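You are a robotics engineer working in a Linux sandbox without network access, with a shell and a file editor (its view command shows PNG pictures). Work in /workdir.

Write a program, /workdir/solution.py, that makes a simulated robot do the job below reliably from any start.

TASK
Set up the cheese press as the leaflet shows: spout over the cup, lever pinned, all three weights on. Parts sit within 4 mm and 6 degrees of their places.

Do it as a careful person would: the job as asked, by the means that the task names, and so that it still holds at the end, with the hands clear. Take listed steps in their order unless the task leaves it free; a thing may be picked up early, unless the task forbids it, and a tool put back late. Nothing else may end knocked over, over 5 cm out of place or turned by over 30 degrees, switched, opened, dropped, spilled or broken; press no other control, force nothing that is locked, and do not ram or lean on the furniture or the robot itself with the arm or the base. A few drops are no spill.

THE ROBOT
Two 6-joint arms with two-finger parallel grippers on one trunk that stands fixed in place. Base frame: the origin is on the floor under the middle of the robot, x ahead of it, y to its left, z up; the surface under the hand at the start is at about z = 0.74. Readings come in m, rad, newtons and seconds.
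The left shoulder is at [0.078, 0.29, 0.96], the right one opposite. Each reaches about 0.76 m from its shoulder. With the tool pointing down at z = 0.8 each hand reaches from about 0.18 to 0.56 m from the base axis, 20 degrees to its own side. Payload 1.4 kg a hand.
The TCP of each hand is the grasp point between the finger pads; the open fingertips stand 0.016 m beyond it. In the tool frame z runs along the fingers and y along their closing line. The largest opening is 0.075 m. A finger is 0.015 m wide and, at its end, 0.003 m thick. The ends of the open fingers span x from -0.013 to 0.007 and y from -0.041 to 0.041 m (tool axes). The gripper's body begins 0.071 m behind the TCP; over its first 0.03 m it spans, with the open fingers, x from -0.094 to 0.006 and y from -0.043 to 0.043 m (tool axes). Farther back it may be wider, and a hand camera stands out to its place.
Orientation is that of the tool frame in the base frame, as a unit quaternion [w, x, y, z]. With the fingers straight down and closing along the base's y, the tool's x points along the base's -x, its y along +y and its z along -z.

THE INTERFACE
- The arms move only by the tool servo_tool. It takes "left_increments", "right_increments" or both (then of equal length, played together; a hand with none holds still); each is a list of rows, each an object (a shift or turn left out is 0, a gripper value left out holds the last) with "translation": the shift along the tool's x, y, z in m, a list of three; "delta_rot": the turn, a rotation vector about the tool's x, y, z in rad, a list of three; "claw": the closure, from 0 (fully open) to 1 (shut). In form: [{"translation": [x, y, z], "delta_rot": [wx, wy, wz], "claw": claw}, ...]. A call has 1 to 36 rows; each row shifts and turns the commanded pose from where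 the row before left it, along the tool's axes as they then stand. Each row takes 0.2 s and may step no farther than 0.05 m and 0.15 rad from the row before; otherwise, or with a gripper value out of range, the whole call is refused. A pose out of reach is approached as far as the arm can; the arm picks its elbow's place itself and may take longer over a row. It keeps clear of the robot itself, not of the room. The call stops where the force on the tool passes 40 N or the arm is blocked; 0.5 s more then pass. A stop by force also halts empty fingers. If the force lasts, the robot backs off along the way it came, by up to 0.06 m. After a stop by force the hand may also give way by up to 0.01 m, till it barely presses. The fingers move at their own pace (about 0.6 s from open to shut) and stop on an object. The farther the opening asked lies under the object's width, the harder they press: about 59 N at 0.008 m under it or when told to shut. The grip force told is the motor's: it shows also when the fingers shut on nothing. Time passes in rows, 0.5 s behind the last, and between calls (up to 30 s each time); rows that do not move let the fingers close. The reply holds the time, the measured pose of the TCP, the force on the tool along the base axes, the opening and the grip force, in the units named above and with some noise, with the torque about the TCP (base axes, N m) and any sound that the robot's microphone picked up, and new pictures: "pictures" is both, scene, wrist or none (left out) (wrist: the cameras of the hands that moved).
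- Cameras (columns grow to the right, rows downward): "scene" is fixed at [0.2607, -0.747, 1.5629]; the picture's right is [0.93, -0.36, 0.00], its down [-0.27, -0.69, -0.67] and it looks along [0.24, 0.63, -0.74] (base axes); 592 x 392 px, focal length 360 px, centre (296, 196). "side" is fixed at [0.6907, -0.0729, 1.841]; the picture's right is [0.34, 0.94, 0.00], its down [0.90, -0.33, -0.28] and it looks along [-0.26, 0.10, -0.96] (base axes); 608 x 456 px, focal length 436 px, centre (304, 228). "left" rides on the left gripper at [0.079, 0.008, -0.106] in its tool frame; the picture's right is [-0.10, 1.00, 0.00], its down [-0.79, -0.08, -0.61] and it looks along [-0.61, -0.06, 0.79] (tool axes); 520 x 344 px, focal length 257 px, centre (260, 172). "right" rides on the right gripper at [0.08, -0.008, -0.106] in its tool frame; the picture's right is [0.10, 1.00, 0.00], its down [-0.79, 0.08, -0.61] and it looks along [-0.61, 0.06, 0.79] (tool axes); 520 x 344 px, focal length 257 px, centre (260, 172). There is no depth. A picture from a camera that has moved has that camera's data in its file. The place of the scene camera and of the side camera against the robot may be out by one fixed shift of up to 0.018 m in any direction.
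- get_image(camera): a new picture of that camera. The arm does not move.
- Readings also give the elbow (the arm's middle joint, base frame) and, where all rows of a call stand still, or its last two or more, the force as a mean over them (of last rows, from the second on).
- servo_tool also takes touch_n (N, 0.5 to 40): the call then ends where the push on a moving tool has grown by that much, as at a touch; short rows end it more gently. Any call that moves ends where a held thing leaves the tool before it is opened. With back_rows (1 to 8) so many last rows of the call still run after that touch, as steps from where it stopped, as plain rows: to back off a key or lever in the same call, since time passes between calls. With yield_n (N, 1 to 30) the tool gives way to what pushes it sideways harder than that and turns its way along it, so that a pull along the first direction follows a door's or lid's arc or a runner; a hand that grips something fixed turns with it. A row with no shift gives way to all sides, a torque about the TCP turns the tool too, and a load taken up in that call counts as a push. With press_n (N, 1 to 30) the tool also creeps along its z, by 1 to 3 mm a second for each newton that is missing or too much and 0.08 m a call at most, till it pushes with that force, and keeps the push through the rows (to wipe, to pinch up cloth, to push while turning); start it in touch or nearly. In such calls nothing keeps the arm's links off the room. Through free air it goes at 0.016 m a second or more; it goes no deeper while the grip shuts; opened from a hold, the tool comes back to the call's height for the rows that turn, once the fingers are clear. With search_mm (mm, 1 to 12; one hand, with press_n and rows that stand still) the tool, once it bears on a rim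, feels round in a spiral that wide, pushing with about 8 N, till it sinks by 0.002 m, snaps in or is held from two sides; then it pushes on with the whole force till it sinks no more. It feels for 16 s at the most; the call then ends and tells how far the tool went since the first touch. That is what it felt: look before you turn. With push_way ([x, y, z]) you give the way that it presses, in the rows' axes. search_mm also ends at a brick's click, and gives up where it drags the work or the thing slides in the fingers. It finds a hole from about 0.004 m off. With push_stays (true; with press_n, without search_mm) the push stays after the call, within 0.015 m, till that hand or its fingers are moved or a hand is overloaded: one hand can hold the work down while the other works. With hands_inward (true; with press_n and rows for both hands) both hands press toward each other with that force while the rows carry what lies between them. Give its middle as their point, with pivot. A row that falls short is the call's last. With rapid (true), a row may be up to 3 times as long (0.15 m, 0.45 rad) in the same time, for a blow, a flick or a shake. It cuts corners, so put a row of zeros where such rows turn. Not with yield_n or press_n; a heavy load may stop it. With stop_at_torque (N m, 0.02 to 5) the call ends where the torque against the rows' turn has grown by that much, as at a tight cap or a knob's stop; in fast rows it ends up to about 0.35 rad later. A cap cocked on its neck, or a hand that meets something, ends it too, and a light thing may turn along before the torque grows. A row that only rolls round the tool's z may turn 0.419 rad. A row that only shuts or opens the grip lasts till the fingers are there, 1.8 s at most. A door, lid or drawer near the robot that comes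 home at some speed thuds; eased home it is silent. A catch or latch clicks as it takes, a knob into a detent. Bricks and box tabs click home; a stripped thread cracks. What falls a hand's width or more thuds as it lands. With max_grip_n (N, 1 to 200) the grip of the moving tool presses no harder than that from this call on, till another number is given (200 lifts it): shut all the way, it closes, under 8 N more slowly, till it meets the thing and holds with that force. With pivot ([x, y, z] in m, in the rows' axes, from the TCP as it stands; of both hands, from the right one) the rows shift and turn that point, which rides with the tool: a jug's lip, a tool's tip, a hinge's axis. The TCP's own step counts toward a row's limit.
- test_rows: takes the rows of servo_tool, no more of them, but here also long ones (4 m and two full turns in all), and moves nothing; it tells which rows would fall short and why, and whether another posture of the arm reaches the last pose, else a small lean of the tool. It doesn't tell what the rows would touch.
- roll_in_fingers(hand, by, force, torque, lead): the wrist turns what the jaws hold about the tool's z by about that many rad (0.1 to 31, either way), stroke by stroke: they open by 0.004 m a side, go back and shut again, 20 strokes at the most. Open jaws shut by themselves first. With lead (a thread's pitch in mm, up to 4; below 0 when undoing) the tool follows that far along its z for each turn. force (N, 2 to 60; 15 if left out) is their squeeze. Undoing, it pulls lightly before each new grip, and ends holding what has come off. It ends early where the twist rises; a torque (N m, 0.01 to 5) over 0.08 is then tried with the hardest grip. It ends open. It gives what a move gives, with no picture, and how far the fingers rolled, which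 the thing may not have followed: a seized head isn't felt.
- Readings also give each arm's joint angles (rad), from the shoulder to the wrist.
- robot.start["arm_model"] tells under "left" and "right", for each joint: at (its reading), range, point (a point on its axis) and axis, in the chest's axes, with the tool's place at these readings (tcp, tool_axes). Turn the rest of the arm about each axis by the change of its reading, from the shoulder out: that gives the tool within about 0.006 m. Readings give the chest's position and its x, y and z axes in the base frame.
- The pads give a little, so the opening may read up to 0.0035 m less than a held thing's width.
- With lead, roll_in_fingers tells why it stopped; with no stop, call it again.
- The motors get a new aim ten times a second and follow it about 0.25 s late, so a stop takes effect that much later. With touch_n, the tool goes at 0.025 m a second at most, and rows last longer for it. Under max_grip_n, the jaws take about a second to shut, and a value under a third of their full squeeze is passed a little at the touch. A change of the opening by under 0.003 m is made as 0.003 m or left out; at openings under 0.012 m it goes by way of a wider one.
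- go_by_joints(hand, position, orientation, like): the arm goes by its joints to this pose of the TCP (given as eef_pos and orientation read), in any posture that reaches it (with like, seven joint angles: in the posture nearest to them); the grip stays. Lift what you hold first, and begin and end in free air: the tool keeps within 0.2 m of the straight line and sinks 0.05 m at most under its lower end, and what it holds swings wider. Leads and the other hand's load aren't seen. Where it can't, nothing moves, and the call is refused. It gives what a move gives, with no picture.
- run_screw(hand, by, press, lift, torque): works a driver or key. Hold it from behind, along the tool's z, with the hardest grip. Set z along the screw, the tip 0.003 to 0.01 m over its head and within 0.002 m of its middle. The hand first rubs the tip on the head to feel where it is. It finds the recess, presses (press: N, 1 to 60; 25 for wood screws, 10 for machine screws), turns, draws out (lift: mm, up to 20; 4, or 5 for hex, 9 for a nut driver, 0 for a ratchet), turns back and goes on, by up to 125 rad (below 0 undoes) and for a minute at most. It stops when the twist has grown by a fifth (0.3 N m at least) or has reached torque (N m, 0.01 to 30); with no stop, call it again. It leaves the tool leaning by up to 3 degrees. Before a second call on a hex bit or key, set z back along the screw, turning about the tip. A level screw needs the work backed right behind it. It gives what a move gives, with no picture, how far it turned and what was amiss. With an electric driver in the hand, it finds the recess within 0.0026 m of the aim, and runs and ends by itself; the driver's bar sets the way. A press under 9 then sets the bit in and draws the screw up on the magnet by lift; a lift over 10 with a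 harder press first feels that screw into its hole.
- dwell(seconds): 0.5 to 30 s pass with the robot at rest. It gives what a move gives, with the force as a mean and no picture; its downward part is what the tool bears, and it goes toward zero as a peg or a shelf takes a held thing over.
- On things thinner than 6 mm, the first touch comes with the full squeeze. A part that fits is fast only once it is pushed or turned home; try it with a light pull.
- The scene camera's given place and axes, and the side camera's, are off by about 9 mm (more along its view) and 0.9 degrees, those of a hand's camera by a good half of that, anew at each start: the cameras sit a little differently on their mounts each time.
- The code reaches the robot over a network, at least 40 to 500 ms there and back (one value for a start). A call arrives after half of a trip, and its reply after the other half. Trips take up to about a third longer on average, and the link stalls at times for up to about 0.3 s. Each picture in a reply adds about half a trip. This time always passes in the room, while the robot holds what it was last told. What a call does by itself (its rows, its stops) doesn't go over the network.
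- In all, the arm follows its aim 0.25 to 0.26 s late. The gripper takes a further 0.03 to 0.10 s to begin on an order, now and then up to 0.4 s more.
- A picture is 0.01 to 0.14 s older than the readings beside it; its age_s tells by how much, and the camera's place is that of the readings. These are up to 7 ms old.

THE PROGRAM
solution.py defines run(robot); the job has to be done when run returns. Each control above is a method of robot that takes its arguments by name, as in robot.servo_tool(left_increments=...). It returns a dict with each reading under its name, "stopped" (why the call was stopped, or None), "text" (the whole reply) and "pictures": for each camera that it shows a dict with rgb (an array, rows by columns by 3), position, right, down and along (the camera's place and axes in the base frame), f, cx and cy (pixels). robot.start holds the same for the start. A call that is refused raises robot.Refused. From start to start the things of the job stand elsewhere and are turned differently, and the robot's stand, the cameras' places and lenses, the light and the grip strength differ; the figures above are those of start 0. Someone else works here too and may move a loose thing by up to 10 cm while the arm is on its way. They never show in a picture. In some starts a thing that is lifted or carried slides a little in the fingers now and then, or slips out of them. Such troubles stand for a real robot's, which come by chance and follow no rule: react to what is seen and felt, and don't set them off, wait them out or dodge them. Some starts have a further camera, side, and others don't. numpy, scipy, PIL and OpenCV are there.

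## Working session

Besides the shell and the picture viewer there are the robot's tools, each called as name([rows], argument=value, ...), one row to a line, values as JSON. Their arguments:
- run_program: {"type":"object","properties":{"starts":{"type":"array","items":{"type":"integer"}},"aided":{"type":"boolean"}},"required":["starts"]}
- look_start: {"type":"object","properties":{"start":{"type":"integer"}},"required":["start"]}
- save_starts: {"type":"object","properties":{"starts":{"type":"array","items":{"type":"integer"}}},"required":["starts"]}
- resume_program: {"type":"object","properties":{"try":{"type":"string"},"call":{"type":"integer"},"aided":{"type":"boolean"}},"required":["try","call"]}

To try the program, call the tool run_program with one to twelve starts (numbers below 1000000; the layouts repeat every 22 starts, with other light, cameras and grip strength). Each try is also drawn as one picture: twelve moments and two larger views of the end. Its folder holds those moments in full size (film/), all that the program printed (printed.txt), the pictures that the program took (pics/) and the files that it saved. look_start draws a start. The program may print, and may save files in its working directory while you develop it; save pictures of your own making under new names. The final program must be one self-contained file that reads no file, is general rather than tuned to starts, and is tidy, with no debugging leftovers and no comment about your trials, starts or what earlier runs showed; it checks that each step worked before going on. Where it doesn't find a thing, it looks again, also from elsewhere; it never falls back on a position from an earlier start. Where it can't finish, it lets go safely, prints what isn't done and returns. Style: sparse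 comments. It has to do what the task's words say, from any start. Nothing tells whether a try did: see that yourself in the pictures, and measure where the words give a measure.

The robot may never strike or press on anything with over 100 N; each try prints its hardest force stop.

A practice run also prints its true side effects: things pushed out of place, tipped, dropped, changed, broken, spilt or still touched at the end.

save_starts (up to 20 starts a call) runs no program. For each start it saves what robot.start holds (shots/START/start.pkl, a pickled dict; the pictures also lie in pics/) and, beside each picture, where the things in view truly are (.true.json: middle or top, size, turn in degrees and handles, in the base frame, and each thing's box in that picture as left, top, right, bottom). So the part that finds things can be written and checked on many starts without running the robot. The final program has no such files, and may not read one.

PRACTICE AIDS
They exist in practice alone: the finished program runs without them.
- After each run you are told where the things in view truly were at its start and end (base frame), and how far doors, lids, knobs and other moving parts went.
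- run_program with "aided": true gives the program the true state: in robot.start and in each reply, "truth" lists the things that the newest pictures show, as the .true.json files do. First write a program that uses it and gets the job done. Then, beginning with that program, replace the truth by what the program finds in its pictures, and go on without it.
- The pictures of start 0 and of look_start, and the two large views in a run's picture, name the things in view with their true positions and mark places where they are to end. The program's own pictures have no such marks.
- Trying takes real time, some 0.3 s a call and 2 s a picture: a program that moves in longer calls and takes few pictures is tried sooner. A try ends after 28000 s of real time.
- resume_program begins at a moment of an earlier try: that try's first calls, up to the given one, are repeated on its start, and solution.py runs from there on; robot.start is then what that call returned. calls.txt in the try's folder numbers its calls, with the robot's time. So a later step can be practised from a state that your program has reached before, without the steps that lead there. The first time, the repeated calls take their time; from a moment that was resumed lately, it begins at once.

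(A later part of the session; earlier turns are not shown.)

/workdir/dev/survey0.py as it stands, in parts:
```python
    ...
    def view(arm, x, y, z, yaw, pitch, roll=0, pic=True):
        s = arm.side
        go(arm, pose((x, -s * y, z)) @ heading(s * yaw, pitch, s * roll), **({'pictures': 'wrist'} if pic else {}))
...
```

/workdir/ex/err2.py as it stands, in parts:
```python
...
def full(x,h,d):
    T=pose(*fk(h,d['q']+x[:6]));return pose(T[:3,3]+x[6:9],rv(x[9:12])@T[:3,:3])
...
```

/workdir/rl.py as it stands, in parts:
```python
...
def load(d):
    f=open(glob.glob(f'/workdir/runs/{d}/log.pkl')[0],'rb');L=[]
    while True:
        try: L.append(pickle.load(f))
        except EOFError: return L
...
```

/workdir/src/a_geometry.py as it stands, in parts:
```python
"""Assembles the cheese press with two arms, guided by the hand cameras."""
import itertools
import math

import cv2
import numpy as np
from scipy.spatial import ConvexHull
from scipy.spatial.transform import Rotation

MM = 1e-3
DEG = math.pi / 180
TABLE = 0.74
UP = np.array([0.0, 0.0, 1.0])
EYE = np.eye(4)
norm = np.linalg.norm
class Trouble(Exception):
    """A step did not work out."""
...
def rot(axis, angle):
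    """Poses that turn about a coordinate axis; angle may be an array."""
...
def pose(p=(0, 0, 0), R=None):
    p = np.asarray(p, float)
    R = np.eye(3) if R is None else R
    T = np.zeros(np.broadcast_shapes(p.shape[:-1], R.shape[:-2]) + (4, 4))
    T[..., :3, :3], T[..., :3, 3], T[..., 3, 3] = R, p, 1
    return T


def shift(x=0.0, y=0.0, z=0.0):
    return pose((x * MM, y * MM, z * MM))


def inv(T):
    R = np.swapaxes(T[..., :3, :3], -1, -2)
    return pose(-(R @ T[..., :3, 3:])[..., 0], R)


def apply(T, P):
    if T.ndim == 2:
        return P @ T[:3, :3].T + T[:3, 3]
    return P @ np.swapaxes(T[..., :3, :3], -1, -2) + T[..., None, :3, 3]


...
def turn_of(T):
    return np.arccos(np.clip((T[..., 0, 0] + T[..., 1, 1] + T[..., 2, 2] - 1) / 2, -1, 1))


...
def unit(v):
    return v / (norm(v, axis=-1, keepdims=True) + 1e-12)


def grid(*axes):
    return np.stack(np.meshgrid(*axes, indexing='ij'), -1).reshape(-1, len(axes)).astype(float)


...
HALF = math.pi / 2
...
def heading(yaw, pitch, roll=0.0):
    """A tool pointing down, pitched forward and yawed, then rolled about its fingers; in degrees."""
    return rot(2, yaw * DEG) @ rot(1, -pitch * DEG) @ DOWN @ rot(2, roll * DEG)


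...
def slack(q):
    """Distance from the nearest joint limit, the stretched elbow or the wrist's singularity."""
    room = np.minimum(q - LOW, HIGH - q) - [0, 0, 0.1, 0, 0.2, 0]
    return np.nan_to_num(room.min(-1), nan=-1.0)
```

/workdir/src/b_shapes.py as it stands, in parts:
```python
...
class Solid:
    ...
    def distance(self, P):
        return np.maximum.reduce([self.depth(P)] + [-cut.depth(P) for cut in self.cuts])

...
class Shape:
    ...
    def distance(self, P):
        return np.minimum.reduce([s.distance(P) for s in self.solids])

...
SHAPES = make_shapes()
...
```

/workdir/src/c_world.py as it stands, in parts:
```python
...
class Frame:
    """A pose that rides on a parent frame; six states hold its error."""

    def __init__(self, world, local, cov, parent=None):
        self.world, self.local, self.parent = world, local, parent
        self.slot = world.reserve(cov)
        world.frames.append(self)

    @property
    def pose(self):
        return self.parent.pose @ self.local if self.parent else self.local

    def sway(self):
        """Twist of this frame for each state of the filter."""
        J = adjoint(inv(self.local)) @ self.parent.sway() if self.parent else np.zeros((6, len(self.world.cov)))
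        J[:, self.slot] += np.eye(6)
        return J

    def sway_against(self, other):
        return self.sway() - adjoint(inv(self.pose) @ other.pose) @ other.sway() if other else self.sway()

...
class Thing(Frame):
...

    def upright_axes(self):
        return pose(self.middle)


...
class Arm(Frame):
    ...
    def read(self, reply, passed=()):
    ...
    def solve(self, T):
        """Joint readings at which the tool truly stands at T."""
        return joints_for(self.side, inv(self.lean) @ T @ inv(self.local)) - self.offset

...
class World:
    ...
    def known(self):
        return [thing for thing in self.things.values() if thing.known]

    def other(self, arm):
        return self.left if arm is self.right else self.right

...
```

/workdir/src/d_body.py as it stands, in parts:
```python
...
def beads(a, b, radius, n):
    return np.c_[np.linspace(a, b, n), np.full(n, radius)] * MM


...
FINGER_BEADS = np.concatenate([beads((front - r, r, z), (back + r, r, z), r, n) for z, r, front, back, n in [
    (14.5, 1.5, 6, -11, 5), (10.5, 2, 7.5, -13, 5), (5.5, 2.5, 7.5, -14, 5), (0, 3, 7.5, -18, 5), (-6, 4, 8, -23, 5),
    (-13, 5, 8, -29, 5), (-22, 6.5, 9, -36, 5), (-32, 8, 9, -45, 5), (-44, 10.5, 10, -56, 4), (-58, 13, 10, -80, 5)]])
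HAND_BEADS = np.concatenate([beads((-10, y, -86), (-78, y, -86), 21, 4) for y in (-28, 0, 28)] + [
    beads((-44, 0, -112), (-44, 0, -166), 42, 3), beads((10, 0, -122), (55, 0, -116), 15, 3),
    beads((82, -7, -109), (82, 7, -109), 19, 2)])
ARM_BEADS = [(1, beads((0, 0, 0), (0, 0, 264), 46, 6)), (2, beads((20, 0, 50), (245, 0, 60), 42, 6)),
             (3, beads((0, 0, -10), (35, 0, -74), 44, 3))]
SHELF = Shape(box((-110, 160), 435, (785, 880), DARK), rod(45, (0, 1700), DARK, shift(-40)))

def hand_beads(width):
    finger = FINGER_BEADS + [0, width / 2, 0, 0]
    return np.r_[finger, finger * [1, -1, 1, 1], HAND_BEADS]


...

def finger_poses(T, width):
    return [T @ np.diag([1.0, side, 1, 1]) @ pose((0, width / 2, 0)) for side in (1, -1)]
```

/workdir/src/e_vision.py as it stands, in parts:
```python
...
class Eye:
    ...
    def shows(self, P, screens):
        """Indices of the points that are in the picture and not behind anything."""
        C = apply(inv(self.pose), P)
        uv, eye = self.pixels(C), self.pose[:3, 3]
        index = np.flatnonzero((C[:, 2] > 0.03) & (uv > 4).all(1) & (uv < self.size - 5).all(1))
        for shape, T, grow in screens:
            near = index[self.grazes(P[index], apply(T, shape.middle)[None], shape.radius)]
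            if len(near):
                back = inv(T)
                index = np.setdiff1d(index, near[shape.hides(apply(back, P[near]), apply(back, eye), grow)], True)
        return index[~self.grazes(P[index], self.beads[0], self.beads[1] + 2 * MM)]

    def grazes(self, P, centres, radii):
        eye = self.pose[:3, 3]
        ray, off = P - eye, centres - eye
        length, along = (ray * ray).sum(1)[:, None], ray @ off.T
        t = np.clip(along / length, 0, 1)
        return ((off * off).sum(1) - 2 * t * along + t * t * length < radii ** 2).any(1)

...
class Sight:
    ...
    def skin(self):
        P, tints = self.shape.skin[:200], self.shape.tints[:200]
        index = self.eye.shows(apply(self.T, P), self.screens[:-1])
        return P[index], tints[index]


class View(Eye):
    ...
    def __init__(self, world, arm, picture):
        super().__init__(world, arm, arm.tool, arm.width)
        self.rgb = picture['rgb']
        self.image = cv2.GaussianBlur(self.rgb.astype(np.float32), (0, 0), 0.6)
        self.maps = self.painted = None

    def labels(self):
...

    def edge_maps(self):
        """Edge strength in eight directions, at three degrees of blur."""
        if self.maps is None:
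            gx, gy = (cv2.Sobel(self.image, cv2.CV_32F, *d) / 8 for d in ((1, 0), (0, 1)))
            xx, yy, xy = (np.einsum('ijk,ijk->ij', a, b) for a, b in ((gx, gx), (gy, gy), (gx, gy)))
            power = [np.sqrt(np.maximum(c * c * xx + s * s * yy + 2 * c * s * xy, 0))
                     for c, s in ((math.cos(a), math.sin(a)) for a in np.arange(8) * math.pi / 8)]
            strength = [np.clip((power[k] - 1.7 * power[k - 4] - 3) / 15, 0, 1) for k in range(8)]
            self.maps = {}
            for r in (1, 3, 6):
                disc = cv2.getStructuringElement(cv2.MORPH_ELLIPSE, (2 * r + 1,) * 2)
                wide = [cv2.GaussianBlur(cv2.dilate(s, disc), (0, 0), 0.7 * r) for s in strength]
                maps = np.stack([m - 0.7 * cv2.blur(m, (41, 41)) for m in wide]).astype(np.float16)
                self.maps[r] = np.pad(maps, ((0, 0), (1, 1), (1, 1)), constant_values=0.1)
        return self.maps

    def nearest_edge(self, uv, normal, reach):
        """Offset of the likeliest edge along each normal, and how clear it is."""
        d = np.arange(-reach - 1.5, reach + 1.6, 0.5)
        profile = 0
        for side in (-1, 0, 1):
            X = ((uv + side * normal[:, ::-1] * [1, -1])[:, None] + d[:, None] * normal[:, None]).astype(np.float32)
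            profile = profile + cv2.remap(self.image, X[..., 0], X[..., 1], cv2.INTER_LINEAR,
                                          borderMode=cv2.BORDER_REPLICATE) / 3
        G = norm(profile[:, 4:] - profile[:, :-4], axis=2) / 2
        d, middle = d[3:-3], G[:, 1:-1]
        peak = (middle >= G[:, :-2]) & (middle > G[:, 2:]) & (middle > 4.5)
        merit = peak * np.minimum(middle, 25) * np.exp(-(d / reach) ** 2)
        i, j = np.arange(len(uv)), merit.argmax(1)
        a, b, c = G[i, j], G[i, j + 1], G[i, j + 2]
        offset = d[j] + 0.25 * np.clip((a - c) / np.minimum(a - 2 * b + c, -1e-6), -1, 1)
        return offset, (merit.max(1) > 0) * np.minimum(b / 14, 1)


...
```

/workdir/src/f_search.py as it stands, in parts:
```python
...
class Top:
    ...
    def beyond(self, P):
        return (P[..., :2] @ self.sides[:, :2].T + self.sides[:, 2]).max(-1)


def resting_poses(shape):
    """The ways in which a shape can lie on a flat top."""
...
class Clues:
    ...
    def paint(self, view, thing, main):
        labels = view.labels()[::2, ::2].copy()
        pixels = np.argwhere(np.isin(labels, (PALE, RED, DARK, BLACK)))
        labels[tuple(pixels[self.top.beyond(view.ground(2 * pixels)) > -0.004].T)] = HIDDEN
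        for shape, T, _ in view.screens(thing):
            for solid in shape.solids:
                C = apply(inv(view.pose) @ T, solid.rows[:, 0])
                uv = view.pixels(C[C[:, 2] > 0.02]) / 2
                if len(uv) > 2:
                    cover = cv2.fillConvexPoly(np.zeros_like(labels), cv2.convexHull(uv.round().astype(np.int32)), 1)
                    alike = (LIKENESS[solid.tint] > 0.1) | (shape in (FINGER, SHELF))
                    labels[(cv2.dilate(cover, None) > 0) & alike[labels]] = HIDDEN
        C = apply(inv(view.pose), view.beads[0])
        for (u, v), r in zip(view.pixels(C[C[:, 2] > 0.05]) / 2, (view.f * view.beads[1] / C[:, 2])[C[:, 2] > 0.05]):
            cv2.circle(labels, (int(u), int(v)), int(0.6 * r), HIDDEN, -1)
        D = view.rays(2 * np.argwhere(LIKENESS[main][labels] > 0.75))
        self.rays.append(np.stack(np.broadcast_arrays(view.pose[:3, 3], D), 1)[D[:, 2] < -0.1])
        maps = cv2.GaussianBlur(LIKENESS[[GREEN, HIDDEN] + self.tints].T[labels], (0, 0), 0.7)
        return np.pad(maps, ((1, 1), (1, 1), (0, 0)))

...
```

```bash
cd /workdir && python - <<'E'
p='src/d_body.py';s=open(p).read()
a=s.index("def hand_beads");b=s.index("def finger_poses")
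s=s[:a].rstrip('\n')+'''
HAND = np.r_[FINGER_BEADS, FINGER_BEADS * [1, -1, 1, 1], HAND_BEADS]
SPREADING = np.outer(np.repeat((0.5, -0.5, 0), (len(FINGER_BEADS), len(FINGER_BEADS), len(HAND_BEADS))), (0, 1, 0))
RADII = np.concatenate([b[:, 3] for _, b in ARM_BEADS] + [HAND[:, 3]])
LINKS, WIDEST = len(RADII) - len(HAND), 0.075


def hand_beads(T, width):
    return apply(T, HAND[:, :3] + np.multiply.outer(width, SPREADING))


def body_beads(frames, width):
    """Centres of the spheres of a whole arm; those of the links come first."""
    return np.concatenate([apply(frames[link], b[:, :3]) for link, b in ARM_BEADS] + [hand_beads(frames[6], width)], -2)


'''+s[b:]
open(p,'w').write(s)
p='src/e_vision.py';s=open(p).read()
s=s.replace("self.grazes(P[index], self.beads[0], self.beads[1] + 2 * MM)","self.grazes(P[index], self.beads, RADII + 2 * MM)")
s=s.replace("        self.maps = self.painted = None\n","        self.painted = None\n")
a=s.index("    def edge_maps");b=s.index("    def nearest_edge")
s=s[:a]+'''    @functools.lru_cache(5)
    def edge_maps(self):
        """Edge strength in eight directions, at three degrees of blur."""
        gx, gy = (cv2.Sobel(self.image, cv2.CV_32F, *d) / 8 for d in ((1, 0), (0, 1)))
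        xx, yy, xy = (np.einsum('ijk,ijk->ij', a, b) for a, b in ((gx, gx), (gy, gy), (gx, gy)))
        power = [np.sqrt(np.maximum(c * c * xx + s * s * yy + 2 * c * s * xy, 0))
                 for c, s in ((math.cos(a), math.sin(a)) for a in np.arange(8) * math.pi / 8)]
        strength, maps = [np.clip((power[k] - 1.7 * power[k - 4] - 3) / 15, 0, 1) for k in range(8)], {}
        for r in (1, 3, 6):
            disc = cv2.getStructuringElement(cv2.MORPH_ELLIPSE, (2 * r + 1,) * 2)
            wide = [cv2.GaussianBlur(cv2.dilate(s, disc), (0, 0), 0.7 * r) for s in strength]
            layers = np.stack([m - 0.7 * cv2.blur(m, (41, 41)) for m in wide]).astype(np.float16)
            maps[r] = np.pad(layers, ((0, 0), (1, 1), (1, 1)), constant_values=0.1)
        return maps

'''+s[b:]
open(p,'w').write(s)
p='src/f_search.py';s=open(p).read()
s=s.replace("apply(inv(view.pose), view.beads[0])","apply(inv(view.pose), view.beads)").replace("view.f * view.beads[1] / C","view.f * RADII / C")
open(p,'w').write(s)
p='src/a_geometry.py';s=open(p).read()
s=s.replace("import itertools\nimport math\n","import functools\nimport itertools\nimport math\nfrom collections import namedtuple\n").replace("from scipy.spatial import","from scipy.sparse.csgraph import dijkstra\nfrom scipy.spatial import")
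open(p,'w').write(s)
E
cat > src/g_room.py <<'E'


# -------------------------------------------------- keeping clear of things

FAR, WALL, CRUISE = 0.035, 0.65, TABLE + 0.215
PACE = np.array([1.3, 1.2, 1.0, 0.7, 0.7, 0.5])


def gaps_to(shape, T, P, radii):
    """The least room between a shape at the pose T and each row of spheres."""
    off = P - apply(T, shape.middle)
    gaps = np.sqrt(np.einsum('...i,...i', off, off)) - shape.radius - radii
    near = gaps < FAR
    if near.any():
        Q, radii = apply(inv(T), P[near]), np.broadcast_to(radii, near.shape)[near]
        boxed = np.maximum.reduce(list((np.abs(Q - shape.middle) + shape.low - shape.middle).T))
        closer = boxed - radii < FAR
        boxed[closer] = shape.distance(Q[closer])
        gaps[near] = boxed - radii
    return gaps.min(-1)


def gaps_between(P, radii, others, other_radii):
    """The least room between each row of spheres and one set of other spheres."""
    gaps = np.full(P.shape[:-1], FAR)
    radii = np.broadcast_to(radii, gaps.shape)
    low, high = others.min(0) - 0.13, others.max(0) + 0.13
    near = np.flatnonzero(((P > low) & (P < high)).all(-1))
    for part in np.array_split(near, 1 + len(near) // 10000):
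        apart = cdist(P.reshape(-1, 3)[part], others) - other_radii
        gaps.flat[part] = apart.min(1) - radii.flat[part]
    return gaps.min(-1)


class Room:
    """What one arm has to keep clear of."""

    def __init__(self, arm, without=(), alone=False):
        world, other, self.arm = arm.world, arm.world.other(arm), arm
        skipped = [*without, arm.held, other.held if alone else None]
        self.shapes = [(t.shape, t.pose) for t in world.known() if t not in skipped] + [(SHELF, EYE)]
        self.beads = None if alone else body_beads(other.links, other.width)

    def gaps(self, P, radii):
        gaps = [(np.minimum(P[..., 2] - TABLE, WALL - np.abs(P[..., 1])) - radii).min(-1) + 3 * MM]
        gaps += [gaps_to(shape, T, P, radii) for shape, T in self.shapes]
        if self.beads is not None:
            gaps.append(gaps_between(P, radii, self.beads, RADII) - 6 * MM)
        return np.minimum(np.minimum.reduce(gaps), FAR)

    def clearance(self, Q, width=None, loaded=False):
        """The least room at each posture; none where the posture can't be had."""
        gaps, valid = np.full(Q.shape[:-1], -1.0), slack(Q) > 0
        width = np.broadcast_to(self.arm.width if width is None else width, valid.shape).ravel()
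        held, index = self.arm.held, np.flatnonzero(valid)
        for part in np.array_split(index, 1 + len(index) // 600) if len(index) else ():
            frames = self.arm.frames(Q.reshape(-1, 6)[part])
            P = body_beads(frames, width[part])
            room = [self.gaps(P, RADII)]
            if loaded and held:
                T = frames[6] @ held.local
                room += [self.gaps(apply(T, held.shape.probes), MM),
                         gaps_to(held.shape, EYE, apply(inv(T), P[:, :LINKS]), RADII[:LINKS])]
            gaps.flat[part] = np.minimum.reduce(room)
        return gaps


def lowest(arm, Q):
    """The height of the lowest point of the hand and of what it holds."""
    T = arm.frames(Q)[6]
    z = (hand_beads(T, arm.width)[..., 2] - HAND[:, 3]).min(-1)
    return np.minimum(z, apply(T @ arm.held.local, arm.held.shape.probes)[..., 2].min(-1)) if arm.held else z


def route(arm, goal, width, margin=0.016):
    """Postures to pass on a free way to the goal, above the things on the table; None if there is no way."""
    room, random, ends = Room(arm), arm.world.random, np.array([arm.q, goal])
    tools, given = arm.frames(ends)[6], room.clearance(ends, width, True)

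    def free(Q):
        away = norm((Q[:, None] - ends) * PACE, axis=2)
        need = np.minimum((given - 1.5 * MM + 0.06 * away).min(1), margin)
        return room.clearance(Q, width, True) > need

    def clear(a, b):
        return free(np.linspace(a, b, 3 + int(norm((b - a) * PACE) / 0.03))).all()

    def rise(q, tool):
        stairs = [q]
        while lowest(arm, stairs[-1]) < CRUISE and len(stairs) < 9:
            tool = shift(z=40) @ tool
            higher = arm.solve(tool)
            if slack(higher) < 0.08:
                higher = stairs[-1] - [0, 0.08, 0, 0, 0, 0]
                tool = arm.frames(higher)[6]
            if not clear(stairs[-1], higher):
                break
            stairs.append(higher)
        return stairs

    if norm(tools[0, :3, 3] - tools[1, :3, 3]) < 0.08 and turn_of(inv(tools[0]) @ tools[1]) < 0.7 and clear(*ends):
        return [goal]
    up, down = rise(arm.q, tools[0]), rise(goal, tools[1])
    if clear(up[-1], down[-1]):
        return up[1:] + down[::-1]
    stairs = np.array(up + down[::-1])
    blend = random.uniform(-0.2, 1.2, (900, 1))
    nodes = up[-1] + blend * (down[-1] - up[-1]) + random.normal(0, 0.55, (900, 6)) * random.random((900, 1)) ** 0.7
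    nodes = nodes[slack(nodes) > 0.1][:400]
    nodes = np.r_[stairs, nodes[free(nodes)][:220]]
    low = np.clip((CRUISE - lowest(arm, nodes)) / 0.06, 0, 3)
    cost, checked = (cdist(nodes * PACE, nodes * PACE) + 0.15) * (1 + low + low[:, None]), set()
    for _ in range(400):
        before = dijkstra(cost, indices=0, return_predecessors=True)[1]
        way = [len(stairs) - 1]
        while way[-1] > 0:
            way.append(before[way[-1]])
        if way[-1] < 0:
            break
        for a, b in zip(way, way[1:]):
            if (a, b) not in checked and not clear(nodes[a], nodes[b]):
                cost[a, b] = cost[b, a] = np.inf
                break
            checked.add((a, b))
        else:
            return list(nodes[way[-2::-1]])
    return route(arm, goal, width, margin / 2) if margin > 0.01 else None
E
sed -i 's/^from scipy.spatial.transform/from scipy.spatial.distance import cdist\nfrom scipy.spatial.transform/' src/a_geometry.py
cat > src/h_plan.py <<'E'


# ------------------------------------------------------------ planning grips

X, Y, Z = np.eye(3)
STANDOFF = 0.055
TURNS = {kind: rot(1 if kind == 'pin' else 2, np.arange(n) * 2 * math.pi / n) for kind, n in {
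    'cup': 24, 'pan': 1, 'mold': 24, 'follower': 24, 'post': 2, 'bar': 2, 'plunger': 2, 'lever': 1, 'pin': 6,
    'spindle': 24, 'weight': 24}.items()}
DEEP, MIDDLE, TIP = (-2, 0, 0), (-1, 0, 6), (1.5, 0, 9.5)

# point between the pads, closing line, width, spots on the pad that may meet the point, cost
PINCHES = {
    'cup': [((0, 0, 23), X, 52.7, [DEEP, MIDDLE], 0)],
    'pan': [((*(59.15 * way[:2]), 12.5), way, 3.5, [(-4, 0, 8), TIP], 0) for way in rot(2, np.arange(24) * 15 * DEG)[:, :3, 0]],
    'mold': [((42.8, 0, z), X, 5, [(-4, 0, 8), TIP], cost) for z, cost in ((47, 0), (50, 0.2))],
    'follower': [((0, 0, 23), X, 31.8, [MIDDLE, TIP], 0)],
    'post': [((0, 0, z), way, width, [DEEP], cost) for z, cost in ((55, 0.2), (78, 0), (100, 0.1))
             for way, width in ((X, 34), (Y, 46))] + [((0, 0, 132), X, 22, [DEEP], 0.6), ((0, 0, 132), Y, 34, [DEEP], 0.6)],
    'bar': [((x, 0, 11), Y, 52, [MIDDLE, TIP], x / 90) for x in (0, 25, 55)]
    + [((45, y, 9), Z, 18, [MIDDLE], 0) for y in (-13, 13)],
    'plunger': [((0, 0, 54), X, 22, [DEEP], 0), ((0, 0, 62), Y, 34, [DEEP], 0.2)]
    + [((0, 0, 25), way, 20, [DEEP, MIDDLE], 1) for way in (X, Y)],
    'lever': [((x, 0, 11), Y, 14, [MIDDLE, TIP], abs(x) / 90) for x in (-60, -30, 0, 30, 60)]
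    + [((x, 0, 10), Z, 20, [MIDDLE, TIP], abs(x) / 200) for x in (-101, -11, 85)],
    'pin': [((0, -23, 0), X, 20, [MIDDLE, TIP], 0), ((0, -23, 0), Z, 18, [MIDDLE, TIP], 0),
            ((0, -23, 2), X, 20, [TIP], 0.2), ((0, 8, 0), X, 7.6, [TIP], 1.5)],
    'spindle': [((0, 0, z), X, 8.6, [DEEP, MIDDLE, TIP], cost) for z, cost in ((38, 0.1), (50, 0), (68, 0.5))],
    'weight': [((0, 0, z), X, 52, [MIDDLE, TIP], cost) for z, cost in ((8, 0), (10.5, 0.2))]
    + [((17, 0, 7.5), Z, 15, [MIDDLE], 1)],
}
Grips = namedtuple('Grips', 'poses widths costs')
Berth = namedtuple('Berth', 'cost grip width opening way')
Move = namedtuple('Move', 'cost arm first kind at berth second', defaults=(None,))


def some(rows, index):
    return type(rows)(*(column[index] for column in rows))


@functools.lru_cache(None)
def grips_for(kind):
    """Poses of the tool, in a thing's frame, in which the fingers fit round it."""
    rows = []
    for point, way, width, spots, cost in PINCHES[kind]:
        across = unit(np.cross(way, Z)) if abs(way[2]) < 0.5 else X
        at = pose(np.array(point) * MM, np.c_[across, way, np.cross(across, way)])
        for (rank, spot), flip, angle in itertools.product(enumerate(spots), (0, math.pi), np.arange(24) * 15 * DEG):
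            rows.append((at @ rot(1, angle) @ rot(2, flip) @ inv(shift(*spot)), width * MM, cost + 0.15 * rank))
    grips = Grips(*map(np.array, zip(*rows)))
    shut, parted = (gaps_to(SHAPES[kind], EYE, hand_beads(grips.poses, grips.widths + more), HAND[:, 3])
                    for more in (0, 14 * MM))
    grips = some(grips._replace(costs=grips.costs + np.maximum(-shut / MM - 0.5, 0) * 0.3), (shut > -2.5 * MM) & (parted > MM))
    twins = cdist(*[(TURNS[kind][len(TURNS[kind]) // 2] @ grips.poses).reshape(-1, 16), grips.poses.reshape(-1, 16)])
    return some(grips, ~np.tril(twins < 1e-6, -1).any(1))


def strain(Q):
    room = slack(Q)
    return np.where(room > 0.05, 2 * np.maximum(1 - room / 0.35, 0) ** 2 + 0.03 * ((Q[..., 4] - HALF) ** 2 + Q[..., 5] ** 2), np.inf)


def crowding(gaps, least=2.5 * MM):
    return np.where(gaps > least, 2 * np.maximum(1 - gaps / (13 * MM), 0) ** 2, np.inf)


def berths(arm, thing, T, grips, carry):
    """For each grip, the best way to take or leave a thing at the pose T, from which it moves by carry."""
    room, count = Room(arm, [thing], alone=True), len(grips.costs)
    G = TURNS[thing.kind][:, None] @ grips.poses
    Q = arm.solve(pose(np.outer((0, 0.3, 0.65, 1), carry))[:, None, None] @ T @ G)
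    cost = strain(Q).max(0)
    ok = np.isfinite(cost)
    cost[ok] += crowding(room.clearance(Q[0][ok], np.broadcast_to(grips.widths, ok.shape)[ok] + 12 * MM))
    turn = np.argsort(cost, axis=0)[:2 if count > 5 else 8]
    turn, index = (a[np.isfinite(cost[turn, np.arange(count)])] for a in np.broadcast_arrays(turn, np.arange(count)))
    best = Berth(np.full(count, np.inf), grips.poses.copy(), grips.widths, np.zeros(count), np.zeros((count, 3)))
    if not len(index):
        return best
    G, Q, widths = G[turn, index], Q[:, turn, index], grips.widths[index]
    cost = strain(Q).max(0) + crowding(room.clearance(Q, widths).min(0))
    for way, more in itertools.product((-G[:, :3, 2], np.tile(T[2, :3], (len(G), 1))), (30 * MM, 14 * MM)):
        path, opening = pose(np.multiply.outer((0, 0.22, 0.5, 1), way) * STANDOFF) @ G, np.minimum(widths + more, WIDEST)
        own = gaps_to(thing.shape, EYE, hand_beads(path, opening), HAND[:, 3]).min(0)
        Q = arm.solve(T @ path)
        Q[:, (own < MM) | np.isinf(cost)] = np.nan
        total = (cost + 0.4 * crowding(own, 0.8 * MM) + crowding(room.clearance(Q, opening).min(0))
                 + 0.5 * strain(Q).max(0) + 0.2 * (more < 0.02))
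        for i in np.argsort(-total):
            if total[i] < best.cost[index[i]]:
                best.cost[index[i]], best.grip[index[i]] = total[i], G[i]
                best.opening[index[i]], best.way[index[i]] = opening[i], way[i]
    return best


def cheapest(grips, costs, most):
    """The best grips, each with its whole cost, and their numbers."""
    index = np.argsort(grips.costs + costs)[:most]
    index = index[np.isfinite(costs[index])]
    return some(grips._replace(costs=grips.costs + costs), index), index


def relays(thing, givers, takers):
    """Ways to put a thing down on the table, so that it can be taken again in a better grip."""
    rests, world = resting_poses(thing.shape), thing.world
    rest = rests[np.argmax(np.abs(rests[:, 2, 2]) < 0.9 if thing.kind == 'spindle' else rests[:, 2, 2])]
    turns = TURNS[thing.kind]
    x, y, yaw = grid(np.arange(0.26, 0.56, 0.04), np.arange(-0.44, 0.45, 0.04),
                     np.arange(0, 360, 20 if len(turns) < 24 or thing.kind == 'spindle' else 360) * DEG).T
    spots = pose(np.c_[x, y, 0 * x + TABLE]) @ rot(2, yaw) @ rest
    spots[:, :2, 3] -= apply(spots, thing.shape.centre[None])[:, 0, :2] - np.c_[x, y]
    P = apply(spots, thing.shape.skin[:40])
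    gaps = np.minimum(Room(world.left, [thing], alone=True).gaps(P + 0.04 * UP * (P[..., 2:] < -1), -FAR), FAR)
    gaps = np.minimum.reduce([gaps_to(t.shape, t.pose, P, 0) for t in world.known() if t is not thing])
    index = np.flatnonzero((gaps > 0.02) & (world.top.beyond(P).max(1) < -0.02))
    index = world.random.permutation(index)[:500]
    spots, total, sides = spots[index], 0.5 * np.maximum(1 - gaps[index] / FAR, 0), []
    for options in (givers, takers):
        sides.append([])
        for arm, grips in options.items():
            above = (hand_beads(rest @ turns[:, None] @ grips.poses, grips.widths)[..., 2] - HAND[:, 3]).min(-1) > 0
            index = np.flatnonzero(above.any(0))[:10]
            if len(index):
                turn, k = np.nonzero(above[:, index])
                cost = strain(arm.solve(spots[:, None] @ turns[turn] @ grips.poses[index[k]])) + grips.costs[index[k]]
                sides[-1].append((arm, index, cost.min(1)))
        total = total + np.min([cost for _, _, cost in sides[-1]] + [np.full(len(spots), np.inf)], axis=0)
    for _ in range(7):
        if not np.isfinite(total).any():
            return
        i, found = total.argmin(), []
        total += 1.0 * (norm(spots[:, :3, 3] - spots[i, :3, 3], axis=1) < 0.07)
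        for options, side in zip((givers, takers), sides):
            arm, index, _ = min(side, key=lambda option: option[2][i])
            grips = some(options[arm], index)
            fits = berths(arm, thing, spots[i], grips, 0.04 * UP)
            k = np.argmin(grips.costs + fits.cost)
            found.append((grips.costs[k] + fits.cost[k], arm, index[k], some(fits, k)))
        yield Move(found[0][0] + found[1][0], found[0][1], found[0][2], 'relay', spots[i], found[0][3])


def handovers(thing, giver, gives, takes):
    """Ways to pass a thing to the other hand; the berths are those of the giver and of the taker."""
    world, turns = thing.world, TURNS[thing.kind][::1 + len(TURNS[thing.kind]) // 12]
    taker, random, few = world.other(giver), world.random, np.r_[0:2 * len(FINGER_BEADS):2, -len(HAND_BEADS):0]
    G = (turns[:, None] @ takes.poses).reshape(-1, 4, 4)
    widths, costs = np.tile(takes.widths, len(turns)), np.tile(takes.costs, len(turns))
    opening, steps = np.minimum(widths + 30 * MM, WIDEST), pose(np.outer((0, -0.5, -1), Z) * STANDOFF)[:, None]
    given = np.minimum(gives.widths + 24 * MM, WIDEST)
    path = hand_beads(G @ steps, opening)
    costs = costs + crowding(gaps_to(thing.shape, EYE, path, HAND[:, 3]).min(0), MM) / 3
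    pairs = np.array([crowding(gaps_between(path[:, :, few], HAND[few, 3], hand_beads(T @ steps[:, 0], width)[:, few].reshape(-1, 3),
                                            np.tile(HAND[few, 3], 3)).min(0) / 2.4) + cost + costs
                      for T, width, cost in zip(gives.poses, given, gives.costs)])
    i, j = np.unravel_index(np.argsort(pairs, axis=None)[:60], pairs.shape)
    n = 2500
    tools = pose(random.uniform((0.3, -0.15, 0.9), (0.55, 0.15, 1.12), (n, 3))) @ heading(
        *random.uniform((-40, 10, -115), (90, 105, 115), (n, 3)).T * np.c_[[taker.side, 1, 1]])
    tools = tools[slack(taker.solve(tools)) > 0.25][:900]
    at = tools[:, None] @ inv(G[j])
    total = pairs[i, j] + strain(taker.solve(tools))[:, None] + strain(giver.solve(at @ gives.poses[i]))
    total += (1 - at[..., 2, 2]) * (3 if thing.kind == 'mold' else 0.15)
    rooms = [Room(arm, [thing], alone=True) for arm in (giver, taker)]
    for a, b in zip(*np.unravel_index(np.argsort(total + 0.3 * random.random(total.shape), axis=None)[:60], total.shape)):
        T, first, second = at[a, b], gives.poses[i[b]], G[j[b]]
        Q = [arm.solve(T @ grip @ steps[:, 0]) for arm, grip in ((giver, first), (taker, second))]
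        if np.isinf(total[a, b] + strain(np.array(Q)).max()):
            continue
        P = body_beads(giver.frames(Q[0]), given[i[b]]), body_beads(taker.frames(Q[1]), opening[j[b]])
        gaps = [room.clearance(q, WIDEST).min() for room, q in zip(rooms, Q)]
        gaps += [rooms[0].gaps(apply(T, thing.shape.probes), 0)]
        gaps += [gaps_to(thing.shape, T, p[:, :LINKS], RADII[:LINKS]).min() for p in P]
        gaps += [gaps_between(p[:, :LINKS], RADII[:LINKS], o[0], RADII).min() for p, o in (P, P[::-1])]
        yield Move(total[a, b] + crowding(min(gaps) / 2.7, 6 * MM), giver, i[b], 'handover', T,
                   Berth(0, first, gives.widths[i[b]], given[i[b]], -first[:3, 2]),
                   Berth(0, second, widths[j[b]], opening[j[b]], -second[:3, 2]))


def plan(thing, goal, carry, lift, shunned=()):
    """The best next move toward the goal; its field 'first' is the berth at which to take the thing."""
    grips, arms, holder = grips_for(thing.kind), thing.world.arms, thing.holder
    finals = {arm: berths(arm, thing, goal, grips, carry) for arm in arms}
    if holder:
        firsts = {holder: Berth(np.zeros(1), inv(thing.local)[None], np.array([holder.width]), np.zeros(1), np.zeros((1, 3)))}
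        own = Grips(firsts[holder].grip, firsts[holder].width, np.zeros(1))
        straight = {holder: berths(holder, thing, goal, own, carry)}
    else:
        firsts, own, straight = {arm: berths(arm, thing, thing.pose, grips, lift) for arm in arms}, grips, finals
    moves, givers, numbers = [], {}, {}
    for arm, first in firsts.items():
        for T in shunned:
            first.cost[(turn_of(inv(T) @ thing.pose @ first.grip) < 0.3)] += 1.5
        cost = own.costs + first.cost + straight[arm].cost
        k = cost.argmin()
        moves.append(Move(cost[k], arm, some(first, k), 'fit', goal, some(straight[arm], k)))
        givers[arm], numbers[arm] = cheapest(own, first.cost, 24)
    if min(move.cost for move in moves) > (6 if holder else 3.5):
        takers = {arm: cheapest(grips, finals[arm].cost, 30)[0] for arm in arms}
        more = [move._replace(cost=move.cost + 2) for move in relays(thing, givers, takers)]
        for arm in givers:
            if len(givers[arm].costs) and len(takers[arm.world.other(arm)].costs):
                more += [move._replace(cost=move.cost + 3.5)
                         for move in handovers(thing, arm, givers[arm], takers[arm.world.other(arm)])]
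        moves += [move._replace(first=some(firsts[move.arm], numbers[move.arm][move.first])) for move in more]
    best = min(moves, key=lambda move: move.cost)
    if np.isinf(best.cost):
        raise Trouble('no way to grip it')
    return best
E
python - <<'E'
p='/workdir/src/h_plan.py';s=open(p).read()
s=s.replace("    gaps = np.minimum(Room(world.left, [thing], alone=True).gaps(P + 0.04 * UP * (P[..., 2:] < -1), -FAR), FAR)\n","")
open(p,'w').write(s)
p='/workdir/src/c_world.py';s=open(p).read()
s=s.replace("""    def upright_axes(self):""","""    @property
    def holder(self):
        return self.parent if isinstance(self.parent, Arm) else None

    def upright_axes(self):""")
open(p,'w').write(s)
E
cat tl.py | head -30; python - <<'E'
import json,glob
f=sorted(glob.glob('/workdir/shots/0/pics/*true.json'));print(f);d=json.load(open(f[0]));print(type(d), d if len(str(d))<600 else str(d)[:900])
E
```

```text
import json,pickle,glob,numpy as np
def start(s): return pickle.load(open(f'/workdir/shots/{s}/start.pkl','rb'))
def truth(s):
    T={}
    for f in glob.glob(f'/workdir/shots/{s}/pics/*.true.json'):
        for t in json.load(open(f))['things']:
            T[(t['name'],tuple(t['centre']))]=t
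    return [T[k] for k in sorted(T)]
def ray(p,uv):
    d=p['along']+p['right']*(uv[0]-p['cx'])/p['f']+p['down']*(uv[1]-p['cy'])/p['f']
    return np.array(p['position']),d/np.linalg.norm(d)
def tri(rs):
    A=sum(np.eye(3)-np.outer(d,d) for o,d in rs); b=sum((np.eye(3)-np.outer(d,d))@o for o,d in rs)
    return np.linalg.solve(A,b)
['/workdir/shots/0/pics/000_left.true.json', '/workdir/shots/0/pics/000_right.true.json', '/workdir/shots/0/pics/000_scene.true.json', '/workdir/shots/0/pics/000_side.true.json']
<class 'dict'> {'time_s': 0.0, 'things': [{'name': 'cheese press base', 'centre': [0.456, 0.08, 0.844], 'size': [0.27, 0.233, 0.208], 'yaw': -93.0, 'tilt': 0, 'foot_top_z': [0.74, 0.948], 'box': [127, 90, 318, 295]}, {'name': 'whey cup', 'centre': [0.269, 0.141, 0.757], 'size': [0.054, 0.054, 0.034], 'yaw': 34.0, 'tilt': 0, 'foot_top_z': [0.74, 0.774], 'box': [223, 2, 273, 60]}, {'name': 'drip pan', 'centre': [0.362, 0.351, 0.75], 'size': [0.12, 0.16, 0.02], 'yaw': -96.0, 'tilt': 0, 'foot_top_z': [0.74, 0.76], 'box': [362, 14, 460, 140]}, {'name': 'curd mold', 'centre': [0.565, 0.394, 0.77], 'size': [0.088, 0.088, 0.06], 'yaw': -19.0, 'tilt': 0, 'foot_top_z': [0.74, 0.8], 'box': [383, 169, 453, 228]}, {'name': 'follower', 'centre': [0.263, -0.025, 0.757], 'size': [0.078, 0.076, 0.034], 'yaw': -35.0, 'tilt': 0, 'foot_top_z': [0.74, 0.774], 'box': [71, 4, 145, 78]}, {'name': 'guide post', 'centre': [0.65
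```

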